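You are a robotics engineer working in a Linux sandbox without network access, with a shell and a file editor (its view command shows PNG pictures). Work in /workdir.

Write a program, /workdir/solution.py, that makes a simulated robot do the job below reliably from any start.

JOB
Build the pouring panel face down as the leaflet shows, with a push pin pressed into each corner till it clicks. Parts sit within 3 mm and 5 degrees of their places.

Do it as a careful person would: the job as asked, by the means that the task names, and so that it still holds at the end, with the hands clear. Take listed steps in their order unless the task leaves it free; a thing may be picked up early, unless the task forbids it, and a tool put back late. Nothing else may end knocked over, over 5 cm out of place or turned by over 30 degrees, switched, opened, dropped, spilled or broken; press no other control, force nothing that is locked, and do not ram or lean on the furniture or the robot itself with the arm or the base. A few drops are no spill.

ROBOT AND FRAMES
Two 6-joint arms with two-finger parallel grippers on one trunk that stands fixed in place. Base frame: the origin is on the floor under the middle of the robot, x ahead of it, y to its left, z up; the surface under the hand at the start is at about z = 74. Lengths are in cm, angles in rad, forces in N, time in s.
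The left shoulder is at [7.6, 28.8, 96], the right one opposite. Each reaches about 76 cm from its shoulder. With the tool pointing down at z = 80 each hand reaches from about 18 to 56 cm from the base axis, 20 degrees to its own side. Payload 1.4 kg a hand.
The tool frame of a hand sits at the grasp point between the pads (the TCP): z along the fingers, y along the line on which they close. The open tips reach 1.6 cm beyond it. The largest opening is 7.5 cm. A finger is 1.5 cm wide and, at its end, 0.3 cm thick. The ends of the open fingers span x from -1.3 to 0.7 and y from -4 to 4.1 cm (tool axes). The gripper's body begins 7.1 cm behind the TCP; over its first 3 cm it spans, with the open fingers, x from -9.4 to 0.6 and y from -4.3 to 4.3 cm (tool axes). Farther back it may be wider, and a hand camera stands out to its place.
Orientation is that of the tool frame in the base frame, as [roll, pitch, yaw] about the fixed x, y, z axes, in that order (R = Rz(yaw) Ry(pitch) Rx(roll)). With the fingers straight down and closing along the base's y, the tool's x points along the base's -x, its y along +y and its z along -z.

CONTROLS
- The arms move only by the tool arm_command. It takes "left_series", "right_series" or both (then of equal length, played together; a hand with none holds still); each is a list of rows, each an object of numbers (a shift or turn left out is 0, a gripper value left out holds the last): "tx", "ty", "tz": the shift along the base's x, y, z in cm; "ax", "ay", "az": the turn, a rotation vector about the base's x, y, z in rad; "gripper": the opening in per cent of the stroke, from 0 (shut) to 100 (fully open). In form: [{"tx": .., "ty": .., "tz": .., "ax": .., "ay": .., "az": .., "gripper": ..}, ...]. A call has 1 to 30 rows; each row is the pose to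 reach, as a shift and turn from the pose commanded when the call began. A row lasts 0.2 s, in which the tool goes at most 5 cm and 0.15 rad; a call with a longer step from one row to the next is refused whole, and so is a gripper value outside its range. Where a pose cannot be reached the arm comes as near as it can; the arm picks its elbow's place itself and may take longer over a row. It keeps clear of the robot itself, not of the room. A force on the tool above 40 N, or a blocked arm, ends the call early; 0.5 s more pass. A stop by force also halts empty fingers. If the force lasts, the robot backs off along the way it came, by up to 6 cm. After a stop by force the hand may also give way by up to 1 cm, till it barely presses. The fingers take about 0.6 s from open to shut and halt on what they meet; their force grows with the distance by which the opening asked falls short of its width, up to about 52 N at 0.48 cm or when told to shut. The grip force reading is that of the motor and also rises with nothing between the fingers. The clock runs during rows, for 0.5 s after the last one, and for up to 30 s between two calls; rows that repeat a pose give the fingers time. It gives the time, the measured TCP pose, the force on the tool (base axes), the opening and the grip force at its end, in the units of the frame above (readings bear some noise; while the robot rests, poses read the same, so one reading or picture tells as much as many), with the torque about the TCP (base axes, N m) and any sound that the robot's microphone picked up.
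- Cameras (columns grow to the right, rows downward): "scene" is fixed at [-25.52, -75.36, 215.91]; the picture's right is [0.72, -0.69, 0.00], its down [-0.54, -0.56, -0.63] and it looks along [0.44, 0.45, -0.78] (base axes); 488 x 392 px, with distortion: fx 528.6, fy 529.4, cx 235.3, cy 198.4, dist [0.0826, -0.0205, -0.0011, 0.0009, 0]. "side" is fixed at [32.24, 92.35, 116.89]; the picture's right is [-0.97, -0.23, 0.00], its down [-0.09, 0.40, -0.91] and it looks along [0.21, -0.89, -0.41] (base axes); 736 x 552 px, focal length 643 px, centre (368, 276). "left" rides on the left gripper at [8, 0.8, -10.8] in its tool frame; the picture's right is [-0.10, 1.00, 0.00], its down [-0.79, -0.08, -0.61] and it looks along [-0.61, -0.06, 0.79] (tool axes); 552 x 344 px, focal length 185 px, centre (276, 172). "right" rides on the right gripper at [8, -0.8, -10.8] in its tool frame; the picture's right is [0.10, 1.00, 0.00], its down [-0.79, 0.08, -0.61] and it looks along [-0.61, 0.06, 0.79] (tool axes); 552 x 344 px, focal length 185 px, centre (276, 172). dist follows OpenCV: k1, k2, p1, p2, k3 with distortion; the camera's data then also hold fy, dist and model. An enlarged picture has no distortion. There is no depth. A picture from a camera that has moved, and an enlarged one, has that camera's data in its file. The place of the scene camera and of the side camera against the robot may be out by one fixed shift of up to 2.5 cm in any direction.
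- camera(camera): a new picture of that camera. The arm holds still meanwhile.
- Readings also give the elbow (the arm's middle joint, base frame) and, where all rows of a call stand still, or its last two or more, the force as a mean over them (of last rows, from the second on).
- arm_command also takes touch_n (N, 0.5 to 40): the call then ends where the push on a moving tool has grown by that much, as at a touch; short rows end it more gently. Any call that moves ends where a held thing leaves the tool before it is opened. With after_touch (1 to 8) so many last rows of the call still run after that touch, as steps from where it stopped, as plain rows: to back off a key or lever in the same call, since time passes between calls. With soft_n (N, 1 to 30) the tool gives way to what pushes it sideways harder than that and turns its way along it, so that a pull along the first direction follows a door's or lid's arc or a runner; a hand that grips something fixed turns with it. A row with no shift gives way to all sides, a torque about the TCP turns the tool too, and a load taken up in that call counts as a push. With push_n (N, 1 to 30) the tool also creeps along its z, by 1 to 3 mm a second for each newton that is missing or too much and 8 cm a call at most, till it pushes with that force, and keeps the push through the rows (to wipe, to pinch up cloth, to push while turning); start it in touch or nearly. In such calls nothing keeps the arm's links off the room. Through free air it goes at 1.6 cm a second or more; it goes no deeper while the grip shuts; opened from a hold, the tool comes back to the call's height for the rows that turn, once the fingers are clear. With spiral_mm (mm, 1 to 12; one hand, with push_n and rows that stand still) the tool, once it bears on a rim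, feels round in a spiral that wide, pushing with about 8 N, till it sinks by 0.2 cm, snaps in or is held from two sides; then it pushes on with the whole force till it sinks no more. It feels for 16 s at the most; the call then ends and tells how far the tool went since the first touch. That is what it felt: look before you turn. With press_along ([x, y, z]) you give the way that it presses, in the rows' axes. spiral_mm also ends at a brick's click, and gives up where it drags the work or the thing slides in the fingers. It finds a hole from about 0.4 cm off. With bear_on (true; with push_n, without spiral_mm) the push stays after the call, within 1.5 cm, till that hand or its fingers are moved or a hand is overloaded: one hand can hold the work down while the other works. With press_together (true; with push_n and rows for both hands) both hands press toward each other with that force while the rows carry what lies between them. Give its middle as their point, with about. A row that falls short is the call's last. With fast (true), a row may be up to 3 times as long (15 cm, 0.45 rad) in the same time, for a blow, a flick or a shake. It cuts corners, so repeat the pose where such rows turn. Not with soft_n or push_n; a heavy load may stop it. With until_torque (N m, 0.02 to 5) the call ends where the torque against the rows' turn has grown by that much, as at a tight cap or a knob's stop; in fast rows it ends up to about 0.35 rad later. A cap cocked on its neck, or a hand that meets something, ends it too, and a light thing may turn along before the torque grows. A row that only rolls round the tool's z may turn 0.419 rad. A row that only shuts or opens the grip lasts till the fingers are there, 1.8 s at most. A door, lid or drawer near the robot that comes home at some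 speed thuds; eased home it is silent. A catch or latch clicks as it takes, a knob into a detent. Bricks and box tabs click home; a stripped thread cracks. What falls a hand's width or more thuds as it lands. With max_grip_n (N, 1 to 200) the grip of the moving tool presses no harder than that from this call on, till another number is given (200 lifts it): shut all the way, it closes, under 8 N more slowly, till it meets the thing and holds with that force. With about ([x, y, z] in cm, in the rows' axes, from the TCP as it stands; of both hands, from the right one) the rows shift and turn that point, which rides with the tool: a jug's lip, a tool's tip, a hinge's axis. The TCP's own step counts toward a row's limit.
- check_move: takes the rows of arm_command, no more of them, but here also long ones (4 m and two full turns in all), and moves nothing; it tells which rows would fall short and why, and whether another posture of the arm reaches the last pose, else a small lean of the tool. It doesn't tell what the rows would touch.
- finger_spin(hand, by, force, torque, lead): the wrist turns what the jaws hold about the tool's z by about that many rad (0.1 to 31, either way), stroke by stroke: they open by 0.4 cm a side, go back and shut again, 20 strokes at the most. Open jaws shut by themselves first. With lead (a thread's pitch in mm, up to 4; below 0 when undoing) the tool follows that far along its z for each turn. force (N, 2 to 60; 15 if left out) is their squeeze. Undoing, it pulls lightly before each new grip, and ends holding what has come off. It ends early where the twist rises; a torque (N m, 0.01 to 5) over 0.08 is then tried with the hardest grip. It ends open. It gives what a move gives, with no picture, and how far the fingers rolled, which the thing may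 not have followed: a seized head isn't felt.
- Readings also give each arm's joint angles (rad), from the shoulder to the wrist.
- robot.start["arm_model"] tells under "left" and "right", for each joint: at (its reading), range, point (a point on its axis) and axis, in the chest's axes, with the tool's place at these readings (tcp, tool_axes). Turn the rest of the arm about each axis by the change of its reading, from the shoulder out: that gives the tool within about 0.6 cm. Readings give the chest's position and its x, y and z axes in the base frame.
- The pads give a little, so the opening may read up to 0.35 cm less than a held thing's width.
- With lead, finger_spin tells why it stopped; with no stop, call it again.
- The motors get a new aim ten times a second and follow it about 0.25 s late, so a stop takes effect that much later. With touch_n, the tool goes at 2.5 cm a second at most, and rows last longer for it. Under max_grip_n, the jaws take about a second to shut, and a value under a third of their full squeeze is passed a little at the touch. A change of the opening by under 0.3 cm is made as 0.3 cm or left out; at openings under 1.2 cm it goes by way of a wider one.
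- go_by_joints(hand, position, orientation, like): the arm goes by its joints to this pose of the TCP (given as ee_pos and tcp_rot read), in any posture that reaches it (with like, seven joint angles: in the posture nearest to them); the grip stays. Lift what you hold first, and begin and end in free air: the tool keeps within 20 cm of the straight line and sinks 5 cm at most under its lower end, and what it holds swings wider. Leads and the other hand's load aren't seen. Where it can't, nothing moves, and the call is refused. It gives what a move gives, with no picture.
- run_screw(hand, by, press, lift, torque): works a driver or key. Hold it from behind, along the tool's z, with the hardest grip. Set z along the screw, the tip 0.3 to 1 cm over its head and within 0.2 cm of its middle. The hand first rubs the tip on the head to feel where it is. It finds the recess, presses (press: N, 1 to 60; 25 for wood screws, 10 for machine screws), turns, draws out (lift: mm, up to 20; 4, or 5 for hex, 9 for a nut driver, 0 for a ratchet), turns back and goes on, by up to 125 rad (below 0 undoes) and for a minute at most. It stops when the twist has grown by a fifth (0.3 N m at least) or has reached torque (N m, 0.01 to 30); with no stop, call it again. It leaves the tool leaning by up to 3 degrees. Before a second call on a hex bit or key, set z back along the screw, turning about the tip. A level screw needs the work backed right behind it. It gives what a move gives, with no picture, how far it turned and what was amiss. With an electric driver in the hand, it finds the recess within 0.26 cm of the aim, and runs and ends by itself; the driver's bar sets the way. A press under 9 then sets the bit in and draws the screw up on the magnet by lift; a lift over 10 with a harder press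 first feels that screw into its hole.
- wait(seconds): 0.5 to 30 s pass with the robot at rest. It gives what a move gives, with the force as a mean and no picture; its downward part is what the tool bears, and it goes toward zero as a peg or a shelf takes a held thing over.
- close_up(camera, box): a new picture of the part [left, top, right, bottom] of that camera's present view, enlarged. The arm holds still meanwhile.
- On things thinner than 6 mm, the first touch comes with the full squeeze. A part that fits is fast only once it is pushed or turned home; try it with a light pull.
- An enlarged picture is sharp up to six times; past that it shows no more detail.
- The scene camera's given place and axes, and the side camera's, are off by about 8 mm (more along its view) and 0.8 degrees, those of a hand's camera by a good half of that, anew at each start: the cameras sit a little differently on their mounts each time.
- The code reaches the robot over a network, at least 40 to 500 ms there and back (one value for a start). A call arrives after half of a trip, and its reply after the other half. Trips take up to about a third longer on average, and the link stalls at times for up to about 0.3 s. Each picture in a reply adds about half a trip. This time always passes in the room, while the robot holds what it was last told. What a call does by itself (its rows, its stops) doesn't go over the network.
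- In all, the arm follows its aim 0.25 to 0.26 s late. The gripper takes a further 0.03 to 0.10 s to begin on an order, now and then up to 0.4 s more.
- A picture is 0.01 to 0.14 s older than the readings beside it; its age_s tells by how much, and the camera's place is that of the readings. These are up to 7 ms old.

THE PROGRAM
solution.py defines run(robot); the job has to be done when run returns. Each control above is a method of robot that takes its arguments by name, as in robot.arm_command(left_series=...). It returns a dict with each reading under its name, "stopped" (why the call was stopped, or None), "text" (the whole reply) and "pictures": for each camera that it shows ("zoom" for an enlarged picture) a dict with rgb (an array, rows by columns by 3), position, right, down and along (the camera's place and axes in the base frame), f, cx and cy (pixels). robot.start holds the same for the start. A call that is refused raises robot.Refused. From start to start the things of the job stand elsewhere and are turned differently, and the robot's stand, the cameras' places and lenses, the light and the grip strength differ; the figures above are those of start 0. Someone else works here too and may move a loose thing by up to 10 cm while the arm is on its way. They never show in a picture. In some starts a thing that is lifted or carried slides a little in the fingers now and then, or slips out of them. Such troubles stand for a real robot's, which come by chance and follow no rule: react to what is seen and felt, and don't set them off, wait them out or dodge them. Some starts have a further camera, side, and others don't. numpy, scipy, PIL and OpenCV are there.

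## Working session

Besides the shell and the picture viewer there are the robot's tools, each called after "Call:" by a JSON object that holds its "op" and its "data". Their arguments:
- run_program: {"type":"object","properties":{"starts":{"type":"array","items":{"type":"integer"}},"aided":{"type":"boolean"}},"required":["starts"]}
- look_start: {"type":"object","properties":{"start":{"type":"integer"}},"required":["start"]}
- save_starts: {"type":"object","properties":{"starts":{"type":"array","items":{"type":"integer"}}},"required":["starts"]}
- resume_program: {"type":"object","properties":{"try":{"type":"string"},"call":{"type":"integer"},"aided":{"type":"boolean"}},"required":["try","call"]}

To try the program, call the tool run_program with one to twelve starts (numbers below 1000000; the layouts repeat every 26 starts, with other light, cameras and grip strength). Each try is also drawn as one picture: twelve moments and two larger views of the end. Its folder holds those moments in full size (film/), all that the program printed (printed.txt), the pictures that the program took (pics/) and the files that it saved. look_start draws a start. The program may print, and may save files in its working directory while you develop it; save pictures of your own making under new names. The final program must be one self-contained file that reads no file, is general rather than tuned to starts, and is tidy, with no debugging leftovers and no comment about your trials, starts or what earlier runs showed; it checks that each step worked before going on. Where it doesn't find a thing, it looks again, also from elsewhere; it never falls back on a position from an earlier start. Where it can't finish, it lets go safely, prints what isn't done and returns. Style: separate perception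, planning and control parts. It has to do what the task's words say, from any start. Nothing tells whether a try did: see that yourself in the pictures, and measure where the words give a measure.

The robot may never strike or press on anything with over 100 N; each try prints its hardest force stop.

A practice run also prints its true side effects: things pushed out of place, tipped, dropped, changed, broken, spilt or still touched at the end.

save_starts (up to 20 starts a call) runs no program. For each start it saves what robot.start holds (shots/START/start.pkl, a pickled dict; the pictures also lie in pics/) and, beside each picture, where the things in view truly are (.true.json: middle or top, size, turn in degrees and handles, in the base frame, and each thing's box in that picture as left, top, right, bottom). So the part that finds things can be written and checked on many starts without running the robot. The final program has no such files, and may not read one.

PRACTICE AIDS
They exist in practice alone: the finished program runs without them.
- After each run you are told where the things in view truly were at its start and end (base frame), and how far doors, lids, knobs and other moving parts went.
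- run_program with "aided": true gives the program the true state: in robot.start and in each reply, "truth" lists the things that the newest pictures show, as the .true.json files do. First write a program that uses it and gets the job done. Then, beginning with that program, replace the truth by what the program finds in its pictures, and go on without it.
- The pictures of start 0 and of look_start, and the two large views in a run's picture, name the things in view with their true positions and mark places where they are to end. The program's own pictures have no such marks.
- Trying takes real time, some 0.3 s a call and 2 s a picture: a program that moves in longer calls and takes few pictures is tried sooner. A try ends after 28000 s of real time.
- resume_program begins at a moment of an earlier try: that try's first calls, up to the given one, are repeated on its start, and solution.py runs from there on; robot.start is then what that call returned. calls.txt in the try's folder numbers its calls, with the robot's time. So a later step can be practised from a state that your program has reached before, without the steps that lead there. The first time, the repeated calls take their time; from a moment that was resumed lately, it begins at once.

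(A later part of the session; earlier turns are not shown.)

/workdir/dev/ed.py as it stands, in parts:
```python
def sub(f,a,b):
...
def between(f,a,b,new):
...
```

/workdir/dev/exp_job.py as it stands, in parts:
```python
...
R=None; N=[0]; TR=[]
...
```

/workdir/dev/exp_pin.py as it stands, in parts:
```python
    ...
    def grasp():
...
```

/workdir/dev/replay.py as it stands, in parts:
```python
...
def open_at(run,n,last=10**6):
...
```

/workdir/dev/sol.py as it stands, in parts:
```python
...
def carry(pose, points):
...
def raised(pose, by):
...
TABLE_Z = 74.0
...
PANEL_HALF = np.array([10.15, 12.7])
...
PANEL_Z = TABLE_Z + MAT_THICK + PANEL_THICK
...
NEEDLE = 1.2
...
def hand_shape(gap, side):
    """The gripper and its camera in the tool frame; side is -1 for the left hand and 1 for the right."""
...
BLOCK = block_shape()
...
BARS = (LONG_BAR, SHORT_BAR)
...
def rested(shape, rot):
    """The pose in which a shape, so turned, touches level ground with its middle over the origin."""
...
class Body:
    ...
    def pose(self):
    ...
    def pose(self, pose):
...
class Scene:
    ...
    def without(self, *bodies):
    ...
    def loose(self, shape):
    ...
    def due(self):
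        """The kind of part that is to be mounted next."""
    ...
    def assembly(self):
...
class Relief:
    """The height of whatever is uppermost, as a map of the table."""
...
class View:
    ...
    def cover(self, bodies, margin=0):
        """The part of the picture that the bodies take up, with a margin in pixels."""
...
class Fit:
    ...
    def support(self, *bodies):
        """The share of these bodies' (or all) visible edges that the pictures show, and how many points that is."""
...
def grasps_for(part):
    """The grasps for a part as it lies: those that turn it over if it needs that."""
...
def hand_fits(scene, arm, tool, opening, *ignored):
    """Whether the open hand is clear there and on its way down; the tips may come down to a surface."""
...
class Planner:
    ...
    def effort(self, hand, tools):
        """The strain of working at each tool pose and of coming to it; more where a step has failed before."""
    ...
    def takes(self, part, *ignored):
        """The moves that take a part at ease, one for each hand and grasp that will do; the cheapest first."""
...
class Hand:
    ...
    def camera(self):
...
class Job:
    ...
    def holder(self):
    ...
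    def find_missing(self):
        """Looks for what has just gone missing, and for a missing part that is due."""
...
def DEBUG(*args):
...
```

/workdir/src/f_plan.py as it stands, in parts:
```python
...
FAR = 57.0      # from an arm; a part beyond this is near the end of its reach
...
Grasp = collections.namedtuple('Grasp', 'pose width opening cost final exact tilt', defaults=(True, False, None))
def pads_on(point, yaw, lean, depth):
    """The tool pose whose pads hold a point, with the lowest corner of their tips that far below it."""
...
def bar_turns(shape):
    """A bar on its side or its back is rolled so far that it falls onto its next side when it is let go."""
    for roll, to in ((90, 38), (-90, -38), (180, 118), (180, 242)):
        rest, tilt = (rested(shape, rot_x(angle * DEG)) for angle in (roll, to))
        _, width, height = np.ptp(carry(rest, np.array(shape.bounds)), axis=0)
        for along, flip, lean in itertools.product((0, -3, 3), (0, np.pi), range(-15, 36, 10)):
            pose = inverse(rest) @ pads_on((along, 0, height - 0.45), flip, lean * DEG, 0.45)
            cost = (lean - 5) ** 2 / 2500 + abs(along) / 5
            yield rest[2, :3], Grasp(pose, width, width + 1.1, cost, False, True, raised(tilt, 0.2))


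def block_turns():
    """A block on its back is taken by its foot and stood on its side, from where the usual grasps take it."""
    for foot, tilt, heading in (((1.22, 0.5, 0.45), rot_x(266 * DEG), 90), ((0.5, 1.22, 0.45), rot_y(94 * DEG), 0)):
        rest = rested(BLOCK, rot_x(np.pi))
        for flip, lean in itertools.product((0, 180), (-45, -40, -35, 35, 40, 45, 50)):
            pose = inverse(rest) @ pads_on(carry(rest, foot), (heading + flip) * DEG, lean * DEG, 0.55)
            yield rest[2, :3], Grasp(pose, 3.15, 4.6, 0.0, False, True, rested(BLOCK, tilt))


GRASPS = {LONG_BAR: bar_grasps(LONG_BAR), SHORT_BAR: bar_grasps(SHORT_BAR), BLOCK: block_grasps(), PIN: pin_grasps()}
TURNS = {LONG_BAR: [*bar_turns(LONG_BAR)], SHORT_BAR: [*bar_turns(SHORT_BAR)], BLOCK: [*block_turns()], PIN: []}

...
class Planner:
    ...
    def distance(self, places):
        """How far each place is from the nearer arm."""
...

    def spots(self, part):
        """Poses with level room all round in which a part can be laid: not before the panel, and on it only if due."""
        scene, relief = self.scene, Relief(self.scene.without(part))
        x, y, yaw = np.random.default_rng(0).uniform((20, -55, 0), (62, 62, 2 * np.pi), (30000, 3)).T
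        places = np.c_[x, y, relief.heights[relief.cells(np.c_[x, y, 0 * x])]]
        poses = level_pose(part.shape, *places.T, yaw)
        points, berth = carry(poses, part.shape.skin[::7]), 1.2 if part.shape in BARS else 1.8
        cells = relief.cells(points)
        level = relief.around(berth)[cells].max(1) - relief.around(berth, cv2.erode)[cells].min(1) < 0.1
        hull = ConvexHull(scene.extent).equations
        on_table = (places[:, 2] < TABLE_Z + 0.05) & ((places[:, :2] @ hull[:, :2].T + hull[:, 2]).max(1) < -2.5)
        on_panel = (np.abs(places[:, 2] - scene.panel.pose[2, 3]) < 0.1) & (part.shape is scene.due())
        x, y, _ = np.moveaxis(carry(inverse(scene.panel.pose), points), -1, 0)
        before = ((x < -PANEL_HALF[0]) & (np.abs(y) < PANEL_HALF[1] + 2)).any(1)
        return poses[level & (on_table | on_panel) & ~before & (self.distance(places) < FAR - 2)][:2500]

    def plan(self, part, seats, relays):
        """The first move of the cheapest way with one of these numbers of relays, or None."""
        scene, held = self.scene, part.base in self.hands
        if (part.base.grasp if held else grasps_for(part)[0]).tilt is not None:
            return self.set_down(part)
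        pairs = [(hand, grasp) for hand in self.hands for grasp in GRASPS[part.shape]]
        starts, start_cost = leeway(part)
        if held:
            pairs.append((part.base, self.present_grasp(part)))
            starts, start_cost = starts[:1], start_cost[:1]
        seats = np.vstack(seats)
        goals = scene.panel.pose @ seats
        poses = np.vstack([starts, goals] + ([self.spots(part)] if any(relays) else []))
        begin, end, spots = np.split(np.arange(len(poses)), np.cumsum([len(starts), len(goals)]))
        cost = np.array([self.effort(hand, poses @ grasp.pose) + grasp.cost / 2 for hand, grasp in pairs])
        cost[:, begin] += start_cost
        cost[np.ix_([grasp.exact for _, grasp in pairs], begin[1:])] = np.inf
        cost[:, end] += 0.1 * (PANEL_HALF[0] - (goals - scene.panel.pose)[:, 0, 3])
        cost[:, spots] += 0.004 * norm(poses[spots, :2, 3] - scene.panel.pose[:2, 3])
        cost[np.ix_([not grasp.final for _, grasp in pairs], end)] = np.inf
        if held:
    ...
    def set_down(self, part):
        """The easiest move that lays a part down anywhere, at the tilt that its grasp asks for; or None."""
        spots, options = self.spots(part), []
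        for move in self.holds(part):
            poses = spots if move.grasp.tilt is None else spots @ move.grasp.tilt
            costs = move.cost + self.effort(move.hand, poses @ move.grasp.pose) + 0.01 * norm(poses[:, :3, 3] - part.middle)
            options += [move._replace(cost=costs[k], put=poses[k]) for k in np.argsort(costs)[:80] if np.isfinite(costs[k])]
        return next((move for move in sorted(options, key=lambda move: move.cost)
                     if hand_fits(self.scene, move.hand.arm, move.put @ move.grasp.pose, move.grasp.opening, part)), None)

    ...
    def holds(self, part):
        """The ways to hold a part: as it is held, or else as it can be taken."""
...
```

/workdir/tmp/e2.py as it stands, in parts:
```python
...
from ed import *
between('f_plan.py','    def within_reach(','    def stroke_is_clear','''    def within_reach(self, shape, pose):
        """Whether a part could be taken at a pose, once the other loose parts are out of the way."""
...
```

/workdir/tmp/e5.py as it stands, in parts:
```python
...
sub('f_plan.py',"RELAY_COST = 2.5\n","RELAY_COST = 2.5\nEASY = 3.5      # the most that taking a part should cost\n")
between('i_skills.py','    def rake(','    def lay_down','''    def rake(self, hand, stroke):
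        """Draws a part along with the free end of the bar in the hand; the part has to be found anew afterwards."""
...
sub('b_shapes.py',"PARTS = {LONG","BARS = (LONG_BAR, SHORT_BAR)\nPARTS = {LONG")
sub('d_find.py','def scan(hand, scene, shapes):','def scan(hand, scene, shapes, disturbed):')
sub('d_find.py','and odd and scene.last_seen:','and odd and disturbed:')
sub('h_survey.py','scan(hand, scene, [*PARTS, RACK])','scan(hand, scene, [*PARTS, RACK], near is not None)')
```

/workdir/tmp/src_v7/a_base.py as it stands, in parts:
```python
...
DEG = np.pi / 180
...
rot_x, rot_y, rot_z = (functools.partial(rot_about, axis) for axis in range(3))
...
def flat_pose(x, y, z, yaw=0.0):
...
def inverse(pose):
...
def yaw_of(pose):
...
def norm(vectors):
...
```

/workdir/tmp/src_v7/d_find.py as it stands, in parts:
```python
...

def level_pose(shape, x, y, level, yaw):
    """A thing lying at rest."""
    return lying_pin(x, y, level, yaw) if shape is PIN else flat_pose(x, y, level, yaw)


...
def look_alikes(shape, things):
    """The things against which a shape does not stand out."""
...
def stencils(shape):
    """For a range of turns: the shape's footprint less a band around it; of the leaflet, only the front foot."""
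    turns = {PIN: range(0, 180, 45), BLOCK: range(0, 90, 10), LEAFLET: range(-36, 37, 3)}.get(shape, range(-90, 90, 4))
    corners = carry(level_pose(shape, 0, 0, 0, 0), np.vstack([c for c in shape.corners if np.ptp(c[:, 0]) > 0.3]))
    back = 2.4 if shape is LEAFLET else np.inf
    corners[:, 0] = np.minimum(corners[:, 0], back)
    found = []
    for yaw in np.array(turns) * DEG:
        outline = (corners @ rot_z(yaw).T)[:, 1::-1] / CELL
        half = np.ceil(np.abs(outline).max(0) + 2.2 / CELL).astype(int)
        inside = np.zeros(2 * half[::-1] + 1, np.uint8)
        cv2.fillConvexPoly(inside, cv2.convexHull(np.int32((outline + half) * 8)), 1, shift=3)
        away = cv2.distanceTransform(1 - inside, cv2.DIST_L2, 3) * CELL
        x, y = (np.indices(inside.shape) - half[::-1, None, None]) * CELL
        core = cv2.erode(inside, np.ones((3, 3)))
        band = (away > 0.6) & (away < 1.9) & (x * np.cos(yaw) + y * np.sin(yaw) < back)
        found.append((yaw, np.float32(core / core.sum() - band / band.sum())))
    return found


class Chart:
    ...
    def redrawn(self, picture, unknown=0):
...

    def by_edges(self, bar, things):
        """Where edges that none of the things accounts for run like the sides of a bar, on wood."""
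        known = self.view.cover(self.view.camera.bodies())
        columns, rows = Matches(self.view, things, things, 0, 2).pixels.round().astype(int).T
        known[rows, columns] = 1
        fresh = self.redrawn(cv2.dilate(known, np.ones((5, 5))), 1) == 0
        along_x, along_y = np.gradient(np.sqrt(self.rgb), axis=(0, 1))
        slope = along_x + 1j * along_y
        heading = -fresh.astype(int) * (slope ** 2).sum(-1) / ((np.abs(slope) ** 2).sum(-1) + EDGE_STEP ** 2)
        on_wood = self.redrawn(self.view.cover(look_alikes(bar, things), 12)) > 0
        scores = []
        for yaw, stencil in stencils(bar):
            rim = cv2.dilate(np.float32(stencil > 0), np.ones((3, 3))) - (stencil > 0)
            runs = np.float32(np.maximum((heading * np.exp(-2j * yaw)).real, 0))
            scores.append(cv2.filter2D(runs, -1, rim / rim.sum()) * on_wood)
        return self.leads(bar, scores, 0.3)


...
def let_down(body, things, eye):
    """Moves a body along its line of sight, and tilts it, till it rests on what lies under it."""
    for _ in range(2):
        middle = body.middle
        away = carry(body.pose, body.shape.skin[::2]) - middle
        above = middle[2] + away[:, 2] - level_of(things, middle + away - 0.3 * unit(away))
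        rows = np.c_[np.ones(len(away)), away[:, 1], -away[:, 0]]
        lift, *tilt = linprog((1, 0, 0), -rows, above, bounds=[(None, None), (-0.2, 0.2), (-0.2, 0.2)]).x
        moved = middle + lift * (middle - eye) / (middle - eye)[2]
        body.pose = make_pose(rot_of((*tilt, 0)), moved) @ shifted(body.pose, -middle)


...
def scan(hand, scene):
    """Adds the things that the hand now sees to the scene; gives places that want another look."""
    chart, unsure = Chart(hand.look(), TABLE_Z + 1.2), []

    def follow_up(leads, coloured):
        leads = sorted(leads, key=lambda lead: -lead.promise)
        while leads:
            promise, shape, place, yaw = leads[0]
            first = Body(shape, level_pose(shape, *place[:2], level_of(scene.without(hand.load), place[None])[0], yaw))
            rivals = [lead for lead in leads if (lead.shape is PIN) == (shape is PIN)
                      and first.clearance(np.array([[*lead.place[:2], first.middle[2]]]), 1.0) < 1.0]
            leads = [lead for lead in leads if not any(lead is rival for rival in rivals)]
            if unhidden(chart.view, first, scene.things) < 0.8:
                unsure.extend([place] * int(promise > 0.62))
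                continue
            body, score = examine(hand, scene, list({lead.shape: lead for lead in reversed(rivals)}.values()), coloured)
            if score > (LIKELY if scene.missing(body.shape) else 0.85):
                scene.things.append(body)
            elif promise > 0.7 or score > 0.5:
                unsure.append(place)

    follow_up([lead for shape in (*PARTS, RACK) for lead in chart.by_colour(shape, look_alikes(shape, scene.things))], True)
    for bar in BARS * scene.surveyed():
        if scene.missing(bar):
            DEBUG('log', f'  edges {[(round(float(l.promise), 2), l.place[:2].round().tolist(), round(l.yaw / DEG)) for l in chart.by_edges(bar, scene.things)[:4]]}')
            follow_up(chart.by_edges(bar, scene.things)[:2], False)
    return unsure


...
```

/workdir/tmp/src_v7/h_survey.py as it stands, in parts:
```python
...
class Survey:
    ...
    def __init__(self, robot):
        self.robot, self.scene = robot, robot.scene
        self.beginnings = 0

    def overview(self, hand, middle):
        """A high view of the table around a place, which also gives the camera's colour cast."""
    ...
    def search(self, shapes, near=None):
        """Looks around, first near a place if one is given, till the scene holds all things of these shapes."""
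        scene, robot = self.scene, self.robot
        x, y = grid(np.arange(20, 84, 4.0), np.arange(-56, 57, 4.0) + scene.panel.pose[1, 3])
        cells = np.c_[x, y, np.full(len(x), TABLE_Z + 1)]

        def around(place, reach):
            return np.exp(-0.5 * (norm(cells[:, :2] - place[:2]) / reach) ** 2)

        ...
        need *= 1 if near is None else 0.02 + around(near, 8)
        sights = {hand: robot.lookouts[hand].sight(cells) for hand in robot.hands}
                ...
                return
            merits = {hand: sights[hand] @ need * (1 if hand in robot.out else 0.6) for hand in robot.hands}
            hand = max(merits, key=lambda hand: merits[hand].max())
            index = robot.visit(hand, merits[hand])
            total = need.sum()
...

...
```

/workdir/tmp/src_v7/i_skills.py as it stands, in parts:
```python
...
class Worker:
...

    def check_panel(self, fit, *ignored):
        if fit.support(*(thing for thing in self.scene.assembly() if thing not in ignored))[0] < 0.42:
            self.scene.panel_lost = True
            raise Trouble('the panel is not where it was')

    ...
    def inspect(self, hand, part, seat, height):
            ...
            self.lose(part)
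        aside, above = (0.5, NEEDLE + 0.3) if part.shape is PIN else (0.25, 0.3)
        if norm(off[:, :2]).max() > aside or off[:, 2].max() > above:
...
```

View /workdir/tmp/p.png

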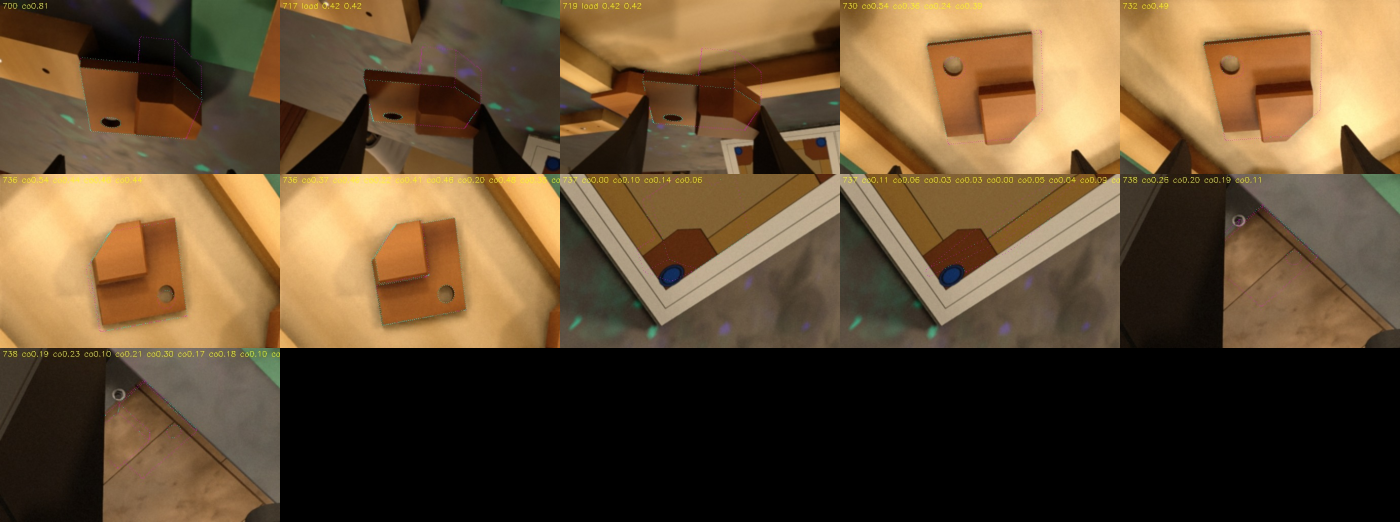

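```bash
cd /workdir; export OMP_NUM_THREADS=1 OPENBLAS_NUM_THREADS=1; cat > tmp/t53.py <<'E'
import sys; sys.path.insert(0,'/workdir/dev')
import replay
from xp import *
job=replay.open_at('042_start53',732,738)
job.find_missing()
sc,pl=job.scene,job.planner
p=sc.loose(BLOCK)[0]; print(p.pose.round(2),sc.panel.pose[:3,3])
G=grasps_for(p); print(len(G))
for h in pl.hands:
  for g in G:
    t=p.pose@g.pose; e=pl.effort(h,t[None])[0]
    if np.isfinite(e): print(h.name,round(e,1),t[:3,2].round(2),hand_fits(sc,h.arm,t,g.opening,p))
print([ (m.hand.name,m.cost) for m in pl.takes(p)])
spots=pl.spots(p); print(len(spots))
for m in pl.takes(p):
    poses=spots@m.grasp.tilt; c=pl.effort(m.hand,poses@m.grasp.pose); print(np.isfinite(c).sum(),[hand_fits(sc,m.hand.arm,poses[k]@m.grasp.pose,m.grasp.opening,p) for k in np.argsort(c)[:8]])
E
python3 tmp/t53.py
```

```text
[[-0.86  0.51 -0.   46.77]
 [ 0.51  0.86 -0.    3.23]
 [-0.   -0.   -1.   76.82]
 [ 0.    0.    0.    1.  ]] [45.67  2.49 74.9 ]
28
right 0.0 [ 0.29  0.49 -0.82] True
right 0.0 [ 0.33  0.55 -0.77] True
right 0.0 [ 0.36  0.6  -0.71] False
right 0.0 [ 0.39  0.66 -0.65] False
right 0.0 [ 0.61 -0.36 -0.71] False
right 0.0 [ 0.55 -0.33 -0.77] False
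right 0.0 [ 0.49 -0.3  -0.82] False
right 0.0 [ 0.49 -0.3  -0.82] True
right 0.0 [ 0.55 -0.33 -0.77] True
right 0.0 [ 0.61 -0.36 -0.71] True
right 0.0 [ 0.66 -0.39 -0.64] True
left 0.5 [ 0.33  0.55 -0.77] False
left 0.1 [ 0.29  0.49 -0.82] False
left 0.0 [-0.3  -0.49 -0.82] True
left 0.0 [-0.33 -0.55 -0.76] True
left 0.1 [-0.36 -0.61 -0.7 ] True
left 0.4 [-0.39 -0.66 -0.64] False
left 0.3 [-0.36 -0.61 -0.7 ] False
left 0.2 [-0.33 -0.55 -0.76] False
left 0.3 [-0.3  -0.49 -0.82] False
left 0.7 [ 0.29  0.49 -0.82] True
left 0.7 [ 0.33  0.55 -0.77] True
left 0.9 [ 0.36  0.6  -0.71] False
left 1.4 [ 0.39  0.66 -0.65] False
left 0.0 [ 0.49 -0.3  -0.82] True
left 0.0 [ 0.55 -0.33 -0.77] True
left 0.0 [ 0.61 -0.36 -0.71] True
left 0.0 [ 0.66 -0.39 -0.64] False
[('right', np.float64(0.0)), ('right', np.float64(0.0)), ('right', np.float64(0.0)), ('right', np.float64(0.0)), ('right', np.float64(0.0)), ('left', np.float64(1.8556350869035596e-07)), ('left', np.float64(0.00021377470451361202)), ('left', np.float64(0.00027286570595919346)), ('left', np.float64(0.000338542839385422)), ('left', np.float64(0.013538432892172119)), ('right', np.float64(0.030837586157215036)), ('left', np.float64(0.10504412710592723)), ('left', np.float64(0.6871675977257449)), ('left', np.float64(0.6890880498639451))]
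2500
206 [False, False, False, False, False, False, False, False]
229 [False, False, False, False, False, False, False, False]
0 [False, False, False, False, False, False, False, False]
0 [False, False, False, False, False, False, False, False]
0 [False, False, False, False, False, False, False, False]
0 [False, False, False, False, False, False, False, False]
0 [False, False, False, False, False, False, False, False]
0 [False, False, False, False, False, False, False, False]
0 [False, False, False, False, False, False, False, False]
0 [False, False, False, False, False, False, False, False]
0 [False, False, False, False, False, False, False, False]
0 [False, False, False, False, False, False, False, False]
535 [False, False, False, False, False, False, False, False]
488 [False, False, False, False, False, False, False, False]
```

```bash
cd /workdir; export OMP_NUM_THREADS=1 OPENBLAS_NUM_THREADS=1; cat >> tmp/t53.py <<'E'
print('----')
for up,g in TURNS[BLOCK]:
    tool=raised(g.tilt,74)@g.pose
    skin=hand_shape(g.opening,1).skin; tips=skin[:,2]>-1.25
    print(tool[:3,2].round(2),tool[:3,0].round(2),tool[:3,1].round(2),round(tool[2,3]-74,2),round(carry(tool,skin[~tips])[:,2].min()-74,2),round(carry(tool,skin[tips])[:,2].min()-74,2))
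print(g.tilt.round(2))
E
python3 tmp/t53.py | sed -n '/----/,$p'
```

```text
----
[-0.    0.66 -0.75] [-0.   -0.75 -0.66] [-1.  0.  0.] 3.42 3.93 1.8
[-0.    0.72 -0.69] [-0.   -0.69 -0.72] [-1.  0.  0.] 3.33 3.49 1.74
[-0.    0.78 -0.63] [-0.   -0.63 -0.78] [-1.  0.  0.] 3.22 2.08 1.7
[0.   0.86 0.52] [-0.    0.52 -0.86] [-1.  0.  0.] 1.81 -14.02 0.63
[0.   0.81 0.59] [-0.    0.59 -0.81] [-1.  0.  0.] 1.7 -14.63 0.47
[0.   0.75 0.66] [-0.    0.66 -0.75] [-1.  0.  0.] 1.58 -15.11 0.32
[0.   0.69 0.72] [-0.    0.72 -0.69] [-1.  0.  0.] 1.47 -15.47 0.18
[0.   0.75 0.66] [ 0.   -0.66  0.75] [ 1. -0. -0.] 1.48 -13.41 -1.28
[0.   0.81 0.59] [ 0.   -0.59  0.81] [ 1. -0. -0.] 1.59 -12.72 -1.26
[0.   0.86 0.52] [ 0.   -0.52  0.86] [ 1. -0. -0.] 1.7 -11.92 -1.21
[-0.    0.78 -0.63] [0.   0.63 0.78] [ 1. -0. -0.] 3.14 -0.55 1.58
[-0.    0.72 -0.69] [0.   0.69 0.72] [ 1. -0. -0.] 3.25 0.45 1.87
[-0.    0.66 -0.75] [0.   0.75 0.66] [ 1. -0. -0.] 3.35 1.47 1.91
[-0.    0.59 -0.81] [0.   0.81 0.59] [ 1. -0. -0.] 3.46 2.5 1.96
[ 0.75 -0.    0.66] [-0.66  0.    0.75] [-0. -1.  0.] 1.48 -13.41 -1.28
[ 0.81 -0.    0.59] [-0.59  0.    0.81] [-0. -1.  0.] 1.59 -12.72 -1.26
[ 0.86 -0.    0.52] [-0.52  0.    0.86] [-0. -1.  0.] 1.7 -11.92 -1.21
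[ 0.78 -0.   -0.63] [ 0.63 -0.    0.78] [-0. -1.  0.] 3.14 -0.55 1.58
[ 0.72 -0.   -0.69] [ 0.69 -0.    0.72] [-0. -1.  0.] 3.25 0.45 1.87
[ 0.66 -0.   -0.75] [ 0.75 -0.    0.66] [-0. -1.  0.] 3.35 1.47 1.91
[ 0.59 -0.   -0.81] [ 0.81 -0.    0.59] [-0. -1.  0.] 3.46 2.5 1.96
[ 0.66 -0.   -0.75] [-0.75  0.   -0.66] [0. 1. 0.] 3.42 3.93 1.8
[ 0.72 -0.   -0.69] [-0.69  0.   -0.72] [0. 1. 0.] 3.33 3.49 1.74
[ 0.78 -0.   -0.63] [-0.63  0.   -0.78] [0. 1. 0.] 3.22 2.08 1.7
[ 0.86 -0.    0.52] [ 0.52  0.   -0.86] [0. 1. 0.] 1.81 -14.02 0.63
[ 0.81 -0.    0.59] [ 0.59  0.   -0.81] [0. 1. 0.] 1.7 -14.63 0.47
[ 0.75 -0.    0.66] [ 0.66  0.   -0.75] [0. 1. 0.] 1.58 -15.11 0.32
[ 0.69 -0.    0.72] [ 0.72 -0.   -0.69] [0. 1. 0.] 1.47 -15.47 0.18
[[-0.07  0.    1.   -0.95]
 [ 0.    1.    0.   -0.  ]
 [-1.    0.   -0.07  2.93]
 [ 0.    0.    0.    1.  ]]
```

```bash
cd /workdir; cat src/c_fit.py | sed -n 95,290p; cat dev/exp_job.py
```

```text
class Matches:
    """The visible edge points of some bodies in one view, with the picture's edges near each."""

    CHOICES = 4

    def __init__(self, view, fitted, scene, reach, step=5.0):
        self.view = view
        eye = view.camera.pose[:3, 3]
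        points, tangents, holes, owner = [], [], [], []
        for index, body in enumerate(fitted):
            local_eye = carry(inverse(body.pose), eye)
            p, t, h = body.shape.edge_points(local_eye, step * max(norm(local_eye), 8) / view.focal)
            points.append(carry(body.pose, p))
            tangents.append(t @ body.pose[:3, :3].T)
            holes.append(h)
            owner.append(np.full(len(p), index))
        points, tangents, holes, owner = map(np.concatenate, (points, tangents, holes, owner))
        pixels, depth = view.project(points)
        along = view.project(points + 0.01 * tangents)[0] - pixels
        keep = np.flatnonzero((depth > 2) & view.inside(pixels, 4) & (norm(along) > 0.002 * view.focal / depth))
        scene = list(scene) + view.camera.bodies()
        keep = keep[cast_all(scene, eye, points[keep] - eye, shrink=0.02)[0] > 0.998]
        along = unit(along[keep])
        across = np.c_[-along[:, 1], along[:, 0]]
        offset = np.maximum(1.2, 0.04 * view.focal / depth[keep])[:, None] * across
        (far0, side0, face0), (far1, side1, face1) = (
            cast_all(scene, eye, view.rays(pixels[keep] + sign * offset)) for sign in (-1, 1))
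        seam = (side0 == side1) & (((face0 * face1).sum(1) > 0.95) | (side0 == BLUE)) & ~holes[keep]
        apart = np.abs(np.minimum(far0, 500) - np.minimum(far1, 500)) > 0.6
        good = (side0 != HAND) & (side1 != HAND) & (apart | ~seam)
        self.sides = np.c_[side0, side1][good]
        keep = keep[good]
        self.points, self.pixels, self.owner, self.holes = points[keep], pixels[keep], owner[keep], holes[keep]
        self.sides[self.holes] = HOLE
        self.across = across[good]
        self.trust = np.where(seam[good], 0.3, 1.0)
        local = carry(inverse(view.camera.pose), self.points)
        slope = np.c_[self.across, -(self.across * local[:, :2]).sum(1) / local[:, 2]]
        self.gradient = view.focal / local[:, 2:] * slope @ view.camera.pose[:3, :3].T
        self.offsets = self.weights = np.zeros((0, self.CHOICES))
        if len(keep):
            self.search(int(np.ceil(reach)) + 3, along[good])

    def search(self, reach, along):
        steps = np.arange(-reach, reach + 1)
        line = self.pixels[:, None] + steps[:, None] * self.across[:, None]
        strips = [self.view.colours(line + k * along[:, None]) for k in (-1.5, 0, 1.5)]
        rgb = sum(strips) / 3
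        slope = np.zeros_like(rgb)
        slope[:, 1:-1] = (rgb[:, 2:] - rgb[:, :-2]) / 2
        steep, change = norm(slope), norm(slope / np.sqrt(rgb + 8)) / 2
        skew = norm(np.sqrt(strips[2] + 8) - np.sqrt(strips[0] + 8)) / 3
        kinds = colour_kinds(rgb, self.view.gain)
        rows = np.arange(len(rgb))
        suits = np.zeros_like(change)
        suits[:, 2:-2] = kinds[rows, :-4, self.sides[:, 0]] * kinds[rows, 4:, self.sides[:, 1]]
        before, after = np.roll(steep, 1, 1), np.roll(steep, -1, 1)
        peak = (steep > before) & (steep >= after) & self.view.inside(line, 1)
        weight = peak * suits * change ** 2 / (change ** 2 + 0.25 ** 2) * soft(change - skew, 0, 0.6 * change + 1e-6)
        weight *= soft(change, 0.05, 0.12)
        fine = steps + 0.5 * (before - after) / np.minimum(before - 2 * steep + after, -1e-6)
        best = np.argsort(-weight, axis=1)[:, :self.CHOICES]
        self.offsets = np.clip(np.take_along_axis(fine, best, 1), -reach, reach)
        self.weights = np.take_along_axis(weight, best, 1)

    def pull(self, pose, mask=True):
        """How the edge points move across their edges, in pixels, with a step of pose."""
        rows = np.c_[self.gradient, np.cross(self.points - pose[:3, 3], self.gradient)]
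        return rows * np.broadcast_to(mask, len(rows))[:, None]


def spread(shift, turn, lift=None, tilt=None):
    """A pose's covariance: sideways shift, turn about z, and shift along z and tilt where they differ."""
    lift, tilt = shift if lift is None else lift, turn if tilt is None else tilt
    return np.diag(np.square([shift, shift, lift, tilt, tilt, turn]))


def lying(shift, turn):
    return spread(shift, turn, 0.003, 0.0003)


def spread_in(frame, shifts, turns, pose):
    """The covariance of a pose that may shift along and turn about the axes of another frame."""
    axes = frame[:3, :3]
    slope = np.block([[axes, np.cross(axes.T, pose[:3, 3] - frame[:3, 3]).T], [0 * axes, axes]]) * np.r_[shifts, turns]
    return slope @ slope.T


class Fit:
    """Moves cameras and bodies till the bodies' edges lie on those in the pictures.

    free maps each camera or body that may move to the covariance of its present pose.
    """

    PIXEL_NOISE = 1.0
    CLUTTER = 0.12

    def __init__(self, views, fitted, scene, free, reach, guesses=0):
        self.views, self.fitted, self.scene = views, list(fitted), scene
        self.things = list(free)
        self.prior = np.zeros((6 * len(free),) * 2)
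        for k, thing in enumerate(self.things):
            self.prior[6 * k:6 * k + 6, 6 * k:6 * k + 6] = np.linalg.inv(free[thing])
        self.moved = np.zeros(len(self.prior))
        while True:
            last = reach <= 3
            self.measure(reach, 5.0 if reach < 8 else 8.0)
            step = self.solve(reach, guesses)
            for k, thing in enumerate(self.things):
                thing.pose = nudged(thing.pose, step[6 * k:6 * k + 6])
            self.moved += step
            if last:
                break
            reach, guesses = max(3, reach / 2.5), 0
        miss = self.offsets - (self.rows @ step)[:, None]
        self.agree = (soft(self.weights, 0.05, 0.4) * np.exp(-0.5 * (miss / 0.9) ** 2)).max(1, initial=0)
        self.covariance = np.linalg.inv(self.information)

    def measure(self, reach, step):
        self.matches = [Matches(view, self.fitted, self.scene, reach, step) for view in self.views]
        blocks = []
        for match in self.matches:
            row = []
            for thing in self.things:
                if isinstance(thing, Camera):
                    row.append(-match.pull(thing.pose, thing is match.view.camera))
                else:
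                    moves = np.array([thing in (body, body.base) for body in self.fitted])
                    row.append(match.pull(thing.pose, moves[match.owner]))
            blocks.append(np.hstack(row))
        self.rows = np.vstack(blocks)
        for name in ('offsets', 'weights', 'trust', 'owner', 'holes'):
            setattr(self, name, np.concatenate([getattr(match, name) for match in self.matches]))

    def likeness(self, step, blur):
        miss = self.offsets - (self.rows @ step)[:, None]
        return self.weights * np.exp(-0.5 * (miss / blur) ** 2)

    def merit(self, step, blur):
        total = self.moved + step
        return self.trust @ np.log(self.CLUTTER + self.likeness(step, blur).sum(1)) - total @ self.prior @ total

    def descend(self, step, blur):
        while True:
            blur = max(blur, 0.6)
            for _ in range(2):
                like = self.likeness(step, blur)
                like *= (self.trust / (self.CLUTTER + like.sum(1)))[:, None] / max(blur, self.PIXEL_NOISE) ** 2
                self.information = self.prior + self.rows.T @ (self.rows * like.sum(1)[:, None])
                step = np.linalg.solve(self.information,
                                       self.rows.T @ (like * self.offsets).sum(1) - self.prior @ self.moved)
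            if blur <= 0.6:
                return step
            blur /= 1.35

    def solve(self, reach, guesses):
        still = np.zeros(len(self.prior))
        found = [self.descend(still, blur) for blur in (reach / 2, reach / 6)]
        if guesses and len(self.rows):
            draws = np.random.default_rng(0).multivariate_normal(still, np.linalg.inv(self.prior), guesses)
            found += self.descend_from(draws, reach / 6, 6)
            found += self.descend_from(self.slides(self.best_of(found), reach), max(reach / 20, 1), 3)
        return self.best_of(found)

    def descend_from(self, steps, blur, count):
        return [self.descend(step, blur) for step in sorted(steps, key=lambda step: -self.merit(step, blur))[:count]]

    def best_of(self, steps):
        return self.descend(max(steps, key=lambda step: self.merit(step, 0.9)), 0.6)

    def slides(self, step, reach):
        """Steps either way from step, along the direction that the edges matched so far leave most open."""
        way = eigh(self.rows.T @ self.rows, self.information)[1][:, -1]
        return step + np.outer(np.linspace(-reach, reach, 41), way / max(np.abs(self.rows @ way).max(), 1e-6))

    def support(self, *bodies):
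        """The share of these bodies' (or all) visible edges that the pictures show, and how many points that is."""
        mine = self.trust * np.isin(self.owner, [self.fitted.index(body) for body in bodies or self.fitted])
        return float(mine @ self.agree / max(mine.sum(), 1)), float(mine @ self.agree)

    def doubt(self, thing):
        k = 6 * self.things.index(thing)
        return self.covariance[k:k + 6, k:k + 6]


def align(views, scene, free, slack, fitted=None):
    """A fit that looks for edges up to slack cm from where they are expected."""
    bodies = fitted or list(free)
    reaches = [max(slack * view.focal / max(norm(view.camera.pose[:3, 3] - body.middle), 12) for body in bodies)
               for view in views]
    if max(reaches) > 50:
        small = [view.shrunk(reach / 30) if reach > 30 else view for view, reach in zip(views, reaches)]
        Fit(small, bodies, scene, free, 30, guesses=80)
        return Fit(views, bodies, scene, free, 7.5)
    return Fit(views, bodies, scene, free, max(*reaches, 6), guesses=80)
"""the job with logs, pictures and checkpoints"""
from xp import *
import traceback,zlib,io,os
SHAPES={s.name:s for s in (PANEL,MAT_SHAPE,LONG_BAR,SHORT_BAR,BLOCK,PIN,RACK,LEAFLET,STAND)}
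GR=[g for s in PARTS for g in GRASPS[s]]
class Proxy:
    def __init__(s,r): s.r=r; s.start=r.start; s.n=0; s.Refused=r.Refused; s.clock=0
    def __getattr__(s,k):
        def f(**a):
            s.n+=1; out=getattr(s.r,k)(**a); s.clock=out.get('clock',s.clock)
            pickle.dump((s.n,k,{**out,'pictures':{n:{**p,'rgb':None} for n,p in out.get('pictures',{}).items()}}),open('replies.pkl','ab'))
            if out.get('heard') or out.get('stopped'): log(f"   ! {out.get('heard')} | {out.get('stopped')}")
            return out
        return f
class P(pickle.Pickler):
    def persistent_id(s,o):
        if isinstance(o,Proxy): return 'robot'
        if o is R.Refused: return 'refused'
        if isinstance(o,Shape) and SHAPES.get(o.name) is o: return o.name
def load_state(path,robot=None):
    class U(pickle.Unpickler):
        def persistent_load(s,k): return robot if k=='robot' else (robot.Refused if robot else OSError) if k=='refused' else SHAPES[k] if isinstance(k,str) else GR[min(k,len(GR)-1)]
    job=U(io.BytesIO(zlib.decompress(open(path,'rb').read()))).load(); job.refused=robot.Refused if robot else OSError; return job
R=None; N=[0]; TR=[]
def log(t):
    open('log.txt','a').write(f'{R.n:4d} {t}\n'.replace('\n ',' '))
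    if t.startswith('TROUBLE'): TR.append(f'{R.n}:{t[8:40]}')
def pic(view,fitted,things,label):
    os.makedirs('v',exist_ok=True); show(view,fitted,things,f'{R.n} {label}'); N[0]+=1; cv2.imwrite(f'v/{R.n:04d}_{N[0]:03d}.jpg',IMS.pop(),[1,92])
def dbg(tag,*a):
    if tag=='log': log(a[0])
    elif tag=='view': pic(*a)
    elif tag=='sight': pic(*a[:3],f'sight {a[3]:.2f}')
    elif tag=='match': pic(a[0],a[1],list(a[2])+list(a[1]),' '.join(f'{n[:2]}{s:.2f}' for n,s in a[3]))
    elif tag=='stage':
        hand,st,what=a; IMS.clear(); side(R,st.part.middle+st.shift/2,13,'scene',f'{R.n} {what}'); os.makedirs('v',exist_ok=True); cv2.imwrite(f'v/{R.n:04d}_s.jpg',IMS.pop())
        ends=carry(hand.load.pose,mating_points(hand.load.shape)); goal=carry(shifted(st.start,st.shift*(what!='touch')),mating_points(hand.load.shape)); log(f'  {what} miss {(ends-goal).round(1).tolist()}')
    elif tag=='step':
        os.makedirs('st',exist_ok=True); b=io.BytesIO(); P(b).dump(a[0]); open(f'st/{R.n}.pkl','wb').write(zlib.compress(b.getvalue(),1))
        if len(TR)>=MAXTR: raise KeyboardInterrupt
sol.DEBUG=dbg; sol.print=lambda *a:None; MAXTR=int(open('/workdir/dev/maxtr.txt').read())
def run(robot):
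    global R
    R=Proxy(robot); t0=time.time(); job=None
    try:
        if robot.start['clock']>0:
            path=open('/workdir/dev/resume.txt').read().strip(); job=load_state(path,R); R.n=int(os.path.basename(path)[:-4])
        else: pickle.dump(robot.start,open('start.pkl','wb')); job=Job(R)
        job.build(); job.succeeds(job.leave)
    except KeyboardInterrupt: pass
    except Exception: log(traceback.format_exc()); print(traceback.format_exc()[-300:])
    print('LEFT',job and job.left_to_do(),'real',round(time.time()-t0),'troubles',TR)
```

```bash
cd /workdir; export OMP_NUM_THREADS=1 OPENBLAS_NUM_THREADS=1; cat > tmp/e1.py <<'E'
import sys; sys.path.insert(0,'/workdir/dev')
from ed import *
# edges only on the panel
sub('d_find.py','''    def by_edges(self, bar, things):
        """Where edges that none of the things accounts for run like the sides of a bar, on wood."""''','''    def by_edges(self, bar, things, ground):
        """Where edges that none of the things accounts for run like the sides of a bar, on one thing as the ground."""''')
sub('d_find.py','''        on_wood = self.redrawn(self.view.cover(look_alikes(bar, things), 12)) > 0
''','''        on_ground = self.redrawn(self.view.cover([ground], 20)) > 0
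''')
sub('d_find.py','rim / rim.sum()) * on_wood)','rim / rim.sum()) * on_ground)')
sub('d_find.py','for l in chart.by_edges(bar, scene.things)[:4]]','for l in chart.by_edges(bar, scene.things, scene.panel)[:4]]')
sub('d_find.py','follow_up(chart.by_edges(bar, scene.things)[:2], False)','follow_up(chart.by_edges(bar, scene.things, scene.panel)[:3], False)')
sub('d_find.py','bounds=[(None, None), (-0.2, 0.2), (-0.2, 0.2)]','bounds=[(None, None), (-0.22, 0.22), (-0.22, 0.22)]')
sub('d_find.py','''what lies under it."""
    for _ in range(2):''','''what lies under it."""
    for _ in range(2):''')
# turning and setting down
sub('f_plan.py','False, True, raised(tilt, 0.2))','False, True, raised(tilt, roll ** 2 / 90000 + 0.12))')
between('f_plan.py','def block_turns():','GRASPS = {','''def block_turns():
    """A block on its back is taken by its foot and stood on its side, or first laid elsewhere as it is."""
    rest = rested(BLOCK, rot_x(np.pi))
    for foot, tilt, heading in (((1.22, 0.5, 0.45), rot_x(266 * DEG), 90), ((0.5, 1.22, 0.45), rot_y(94 * DEG), 0)):
        for flip, lean in itertools.product((0, 180), (-45, -40, -35, 0, 15, 30, 45, 50)):
            pose = inverse(rest) @ pads_on(carry(rest, foot), (heading + flip) * DEG, lean * DEG, 0.55)
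            cost, put = (0.0, rested(BLOCK, tilt)) if abs(lean) > 30 else (5.0, rest)
            yield rest[2, :3], Grasp(pose, 3.15, 4.6, cost, False, True, put)


''')
between('f_plan.py','    def spots(self, part):','    def plan(self','''    def spots(self, part):
        """Places, as frames, with level room for a part all round: not before the panel, and on it only if it is due."""
        scene, relief = self.scene, Relief(self.scene.without(part))
        x, y, yaw = np.random.default_rng(0).uniform((20, -55, 0), (62, 62, 2 * np.pi), (30000, 3)).T
        places = np.c_[x, y, relief.heights[relief.cells(np.c_[x, y, 0 * x])]]
        frames = flat_pose(*places.T, yaw)
        points = carry(frames @ level_pose(part.shape), part.shape.skin[::7])
        cells, berth = relief.cells(points), 1.2 if part.shape in BARS else 1.8
        level = relief.around(berth)[cells].max(1) - relief.around(berth, cv2.erode)[cells].min(1) < 0.1
        hull = ConvexHull(scene.extent).equations
        on_table = (places[:, 2] < TABLE_Z + 0.05) & ((places[:, :2] @ hull[:, :2].T + hull[:, 2]).max(1) < -2.5)
        on_panel = (np.abs(places[:, 2] - PANEL_Z) < 0.1) & (part.shape is scene.due() and part.pose[2, 2] > -0.5)
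        x, y, _ = np.moveaxis(carry(inverse(scene.panel.pose), points), -1, 0)
        before = ((x < -PANEL_HALF[0]) & (np.abs(y) < PANEL_HALF[1] + 2)).any(1)
        return frames[level & (on_table | on_panel) & ~before & (self.distance(places) < FAR - 2)][:2500]

''')
sub('f_plan.py','([self.spots(part)] if any(relays) else []))','([self.spots(part) @ level_pose(part.shape)] if any(relays) else []))')
sub('d_find.py','def level_pose(shape, x, y, level, yaw):','def level_pose(shape, x=0, y=0, level=0, yaw=0):')
sub('d_find.py','level_pose(shape, 0, 0, 0, 0)','level_pose(shape)')
sub('f_plan.py','''        """The easiest move that lays a part down anywhere, at the tilt that its grasp asks for; or None."""
        spots, options = self.spots(part), []
        for move in self.holds(part):
            poses = spots if move.grasp.tilt is None else spots @ move.grasp.tilt
''','''        """The easiest move that lays a part down anywhere, tilted as its grasp asks or else as it is held; or None."""
        spots, moves, options = self.spots(part), self.holds(part), []
        if part.base in self.hands:
            as_held = raised(rested(part.shape, rot_z(-yaw_of(part.pose)) @ part.pose[:3, :3]), 0.5)
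            moves.append(moves[0]._replace(cost=20.0, grasp=moves[0].grasp._replace(tilt=as_held)))
        for move in moves:
            poses = spots @ (level_pose(part.shape) if move.grasp.tilt is None else move.grasp.tilt)
''')
# a search that is repeated looks from other places
sub('h_survey.py','''        self.beginnings = 0
''','''        self.beginnings = 0
        self.dice = np.random.default_rng(0)
''')
sub('h_survey.py','''            merits = {hand: sights[hand] @ need * (1 if hand in robot.out else 0.6) for hand in robot.hands}
''','''            merits = {hand: sight @ need * (1 if hand in robot.out else 0.6) * self.dice.uniform(0.85, 1, len(sight))
                      for hand, sight in sights.items()}
''')
sub('i_skills.py','''    def check_panel(self, fit, *ignored):
''','''    def check_panel(self, fit, *ignored):
        DEBUG('audit', self.scene, fit)
''')
sub('i_skills.py','''        aside, above = (0.5, NEEDLE + 0.3)''','''        DEBUG('audit', self.scene, fit)
        aside, above = (0.5, NEEDLE + 0.3)''')
sub('/workdir/dev/exp_job.py','''    elif tag=='sight':''','''    elif tag=='audit':
        sc,fit=a; open('audit.txt','a').write(''.join(f'{R.n} {t.shape.name[:3]} {len(fit.views)} {fit.support(t)[0]:.2f} {fit.trust@(fit.owner==fit.fitted.index(t)):.0f} {norm(t.middle-fit.views[0].camera.pose[:3,3]):.0f}\\n' for t in sc.assembly()))
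    elif tag=='sight':''')
E
python3 tmp/e1.py; python3 dev/build.py; grep -n "def flat_pose" -A6 src/a_base.py; python3 tmp/t53.py 2>&1 | head -0; cat > tmp/t77b.py <<'E'
import sys; sys.path.insert(0,'/workdir/dev')
import replay
from xp import *
job=replay.open_at('042_start77',131)
m=job.planner.set_down(job.holder().load); print(m.cost,m.put.round(2))
job=replay.open_at('042_start53',732,738); job.survey.dice=type('D',(),dict(uniform=lambda s,a,b,n:1))()
job.find_missing(); p=job.scene.loose(BLOCK)[0]
m=job.planner.set_down(p); print(m.cost,m.put.round(2))
E
python3 tmp/t77b.py; python3 dev/jobsim.py 3 5
```

```text
63:def flat_pose(x, y, z, yaw=0.0):
64-    return make_pose(rot_z(yaw), np.stack(np.broadcast_arrays(x, y, z), -1))
65-
66-
67-def inverse(pose):
68-    rot = pose[..., :3, :3].swapaxes(-1, -2)
69-    return make_pose(rot, -(rot @ pose[..., :3, 3:])[..., 0])
20.1013386918724 [[ 1.    0.01  0.   43.85]
 [ 0.01 -1.    0.04 32.09]
 [ 0.   -0.04 -1.   76.59]
 [ 0.    0.    0.    1.  ]]
2.6960455527769227 [[-0.11 -0.99 -0.   47.98]
 [-0.99  0.11  0.   22.73]
 [ 0.    0.   -1.   75.9 ]
 [ 0.    0.    0.    1.  ]]
3 lL(Fc71,-4>68,6;-16)y47,18 lLm0.3 lLm1.9 lSm1.0 lPy47,36 rPey42,-3 lCy53,39 rSm1.0 lCm0.3 lCm0.3 lCm1.8 rCm1.8 lPm0.1 lPm0.1 rPm1.9 rPy38,-2 rPm1.9 | t19 max4
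5 lLm0.1 lLm1.9 lSm1.0 lPy49,36 lSm1.0 lCm0.3 lCm0.3 rCm1.8 lCm1.8 lPm0.1 rPy38,-2 rPm0.1 rPy43,-5 rPm1.9 lPy38,-2 rPm1.9 | t12 max2
```

```bash
cd /workdir; cat > tmp/e1.py <<'E'
import sys; sys.path.insert(0,'/workdir/dev')
from ed import *
sub('f_plan.py','for roll, to in ((90, 38), (-90, -38), (180, 118), (180, 242)):','for roll, to, lift in ((90, 38, 0.2), (-90, -38, 0.2), (180, 118, 0.5), (180, 242, 0.5)):')
sub('f_plan.py','raised(tilt, roll ** 2 / 90000 + 0.12))','raised(tilt, lift))')
E
python3 tmp/e1.py; echo 12 > dev/maxtr.txt; python3 dev/build.py exp_job; cp -r src tmp/src_v8
```

```text
(no output)
```

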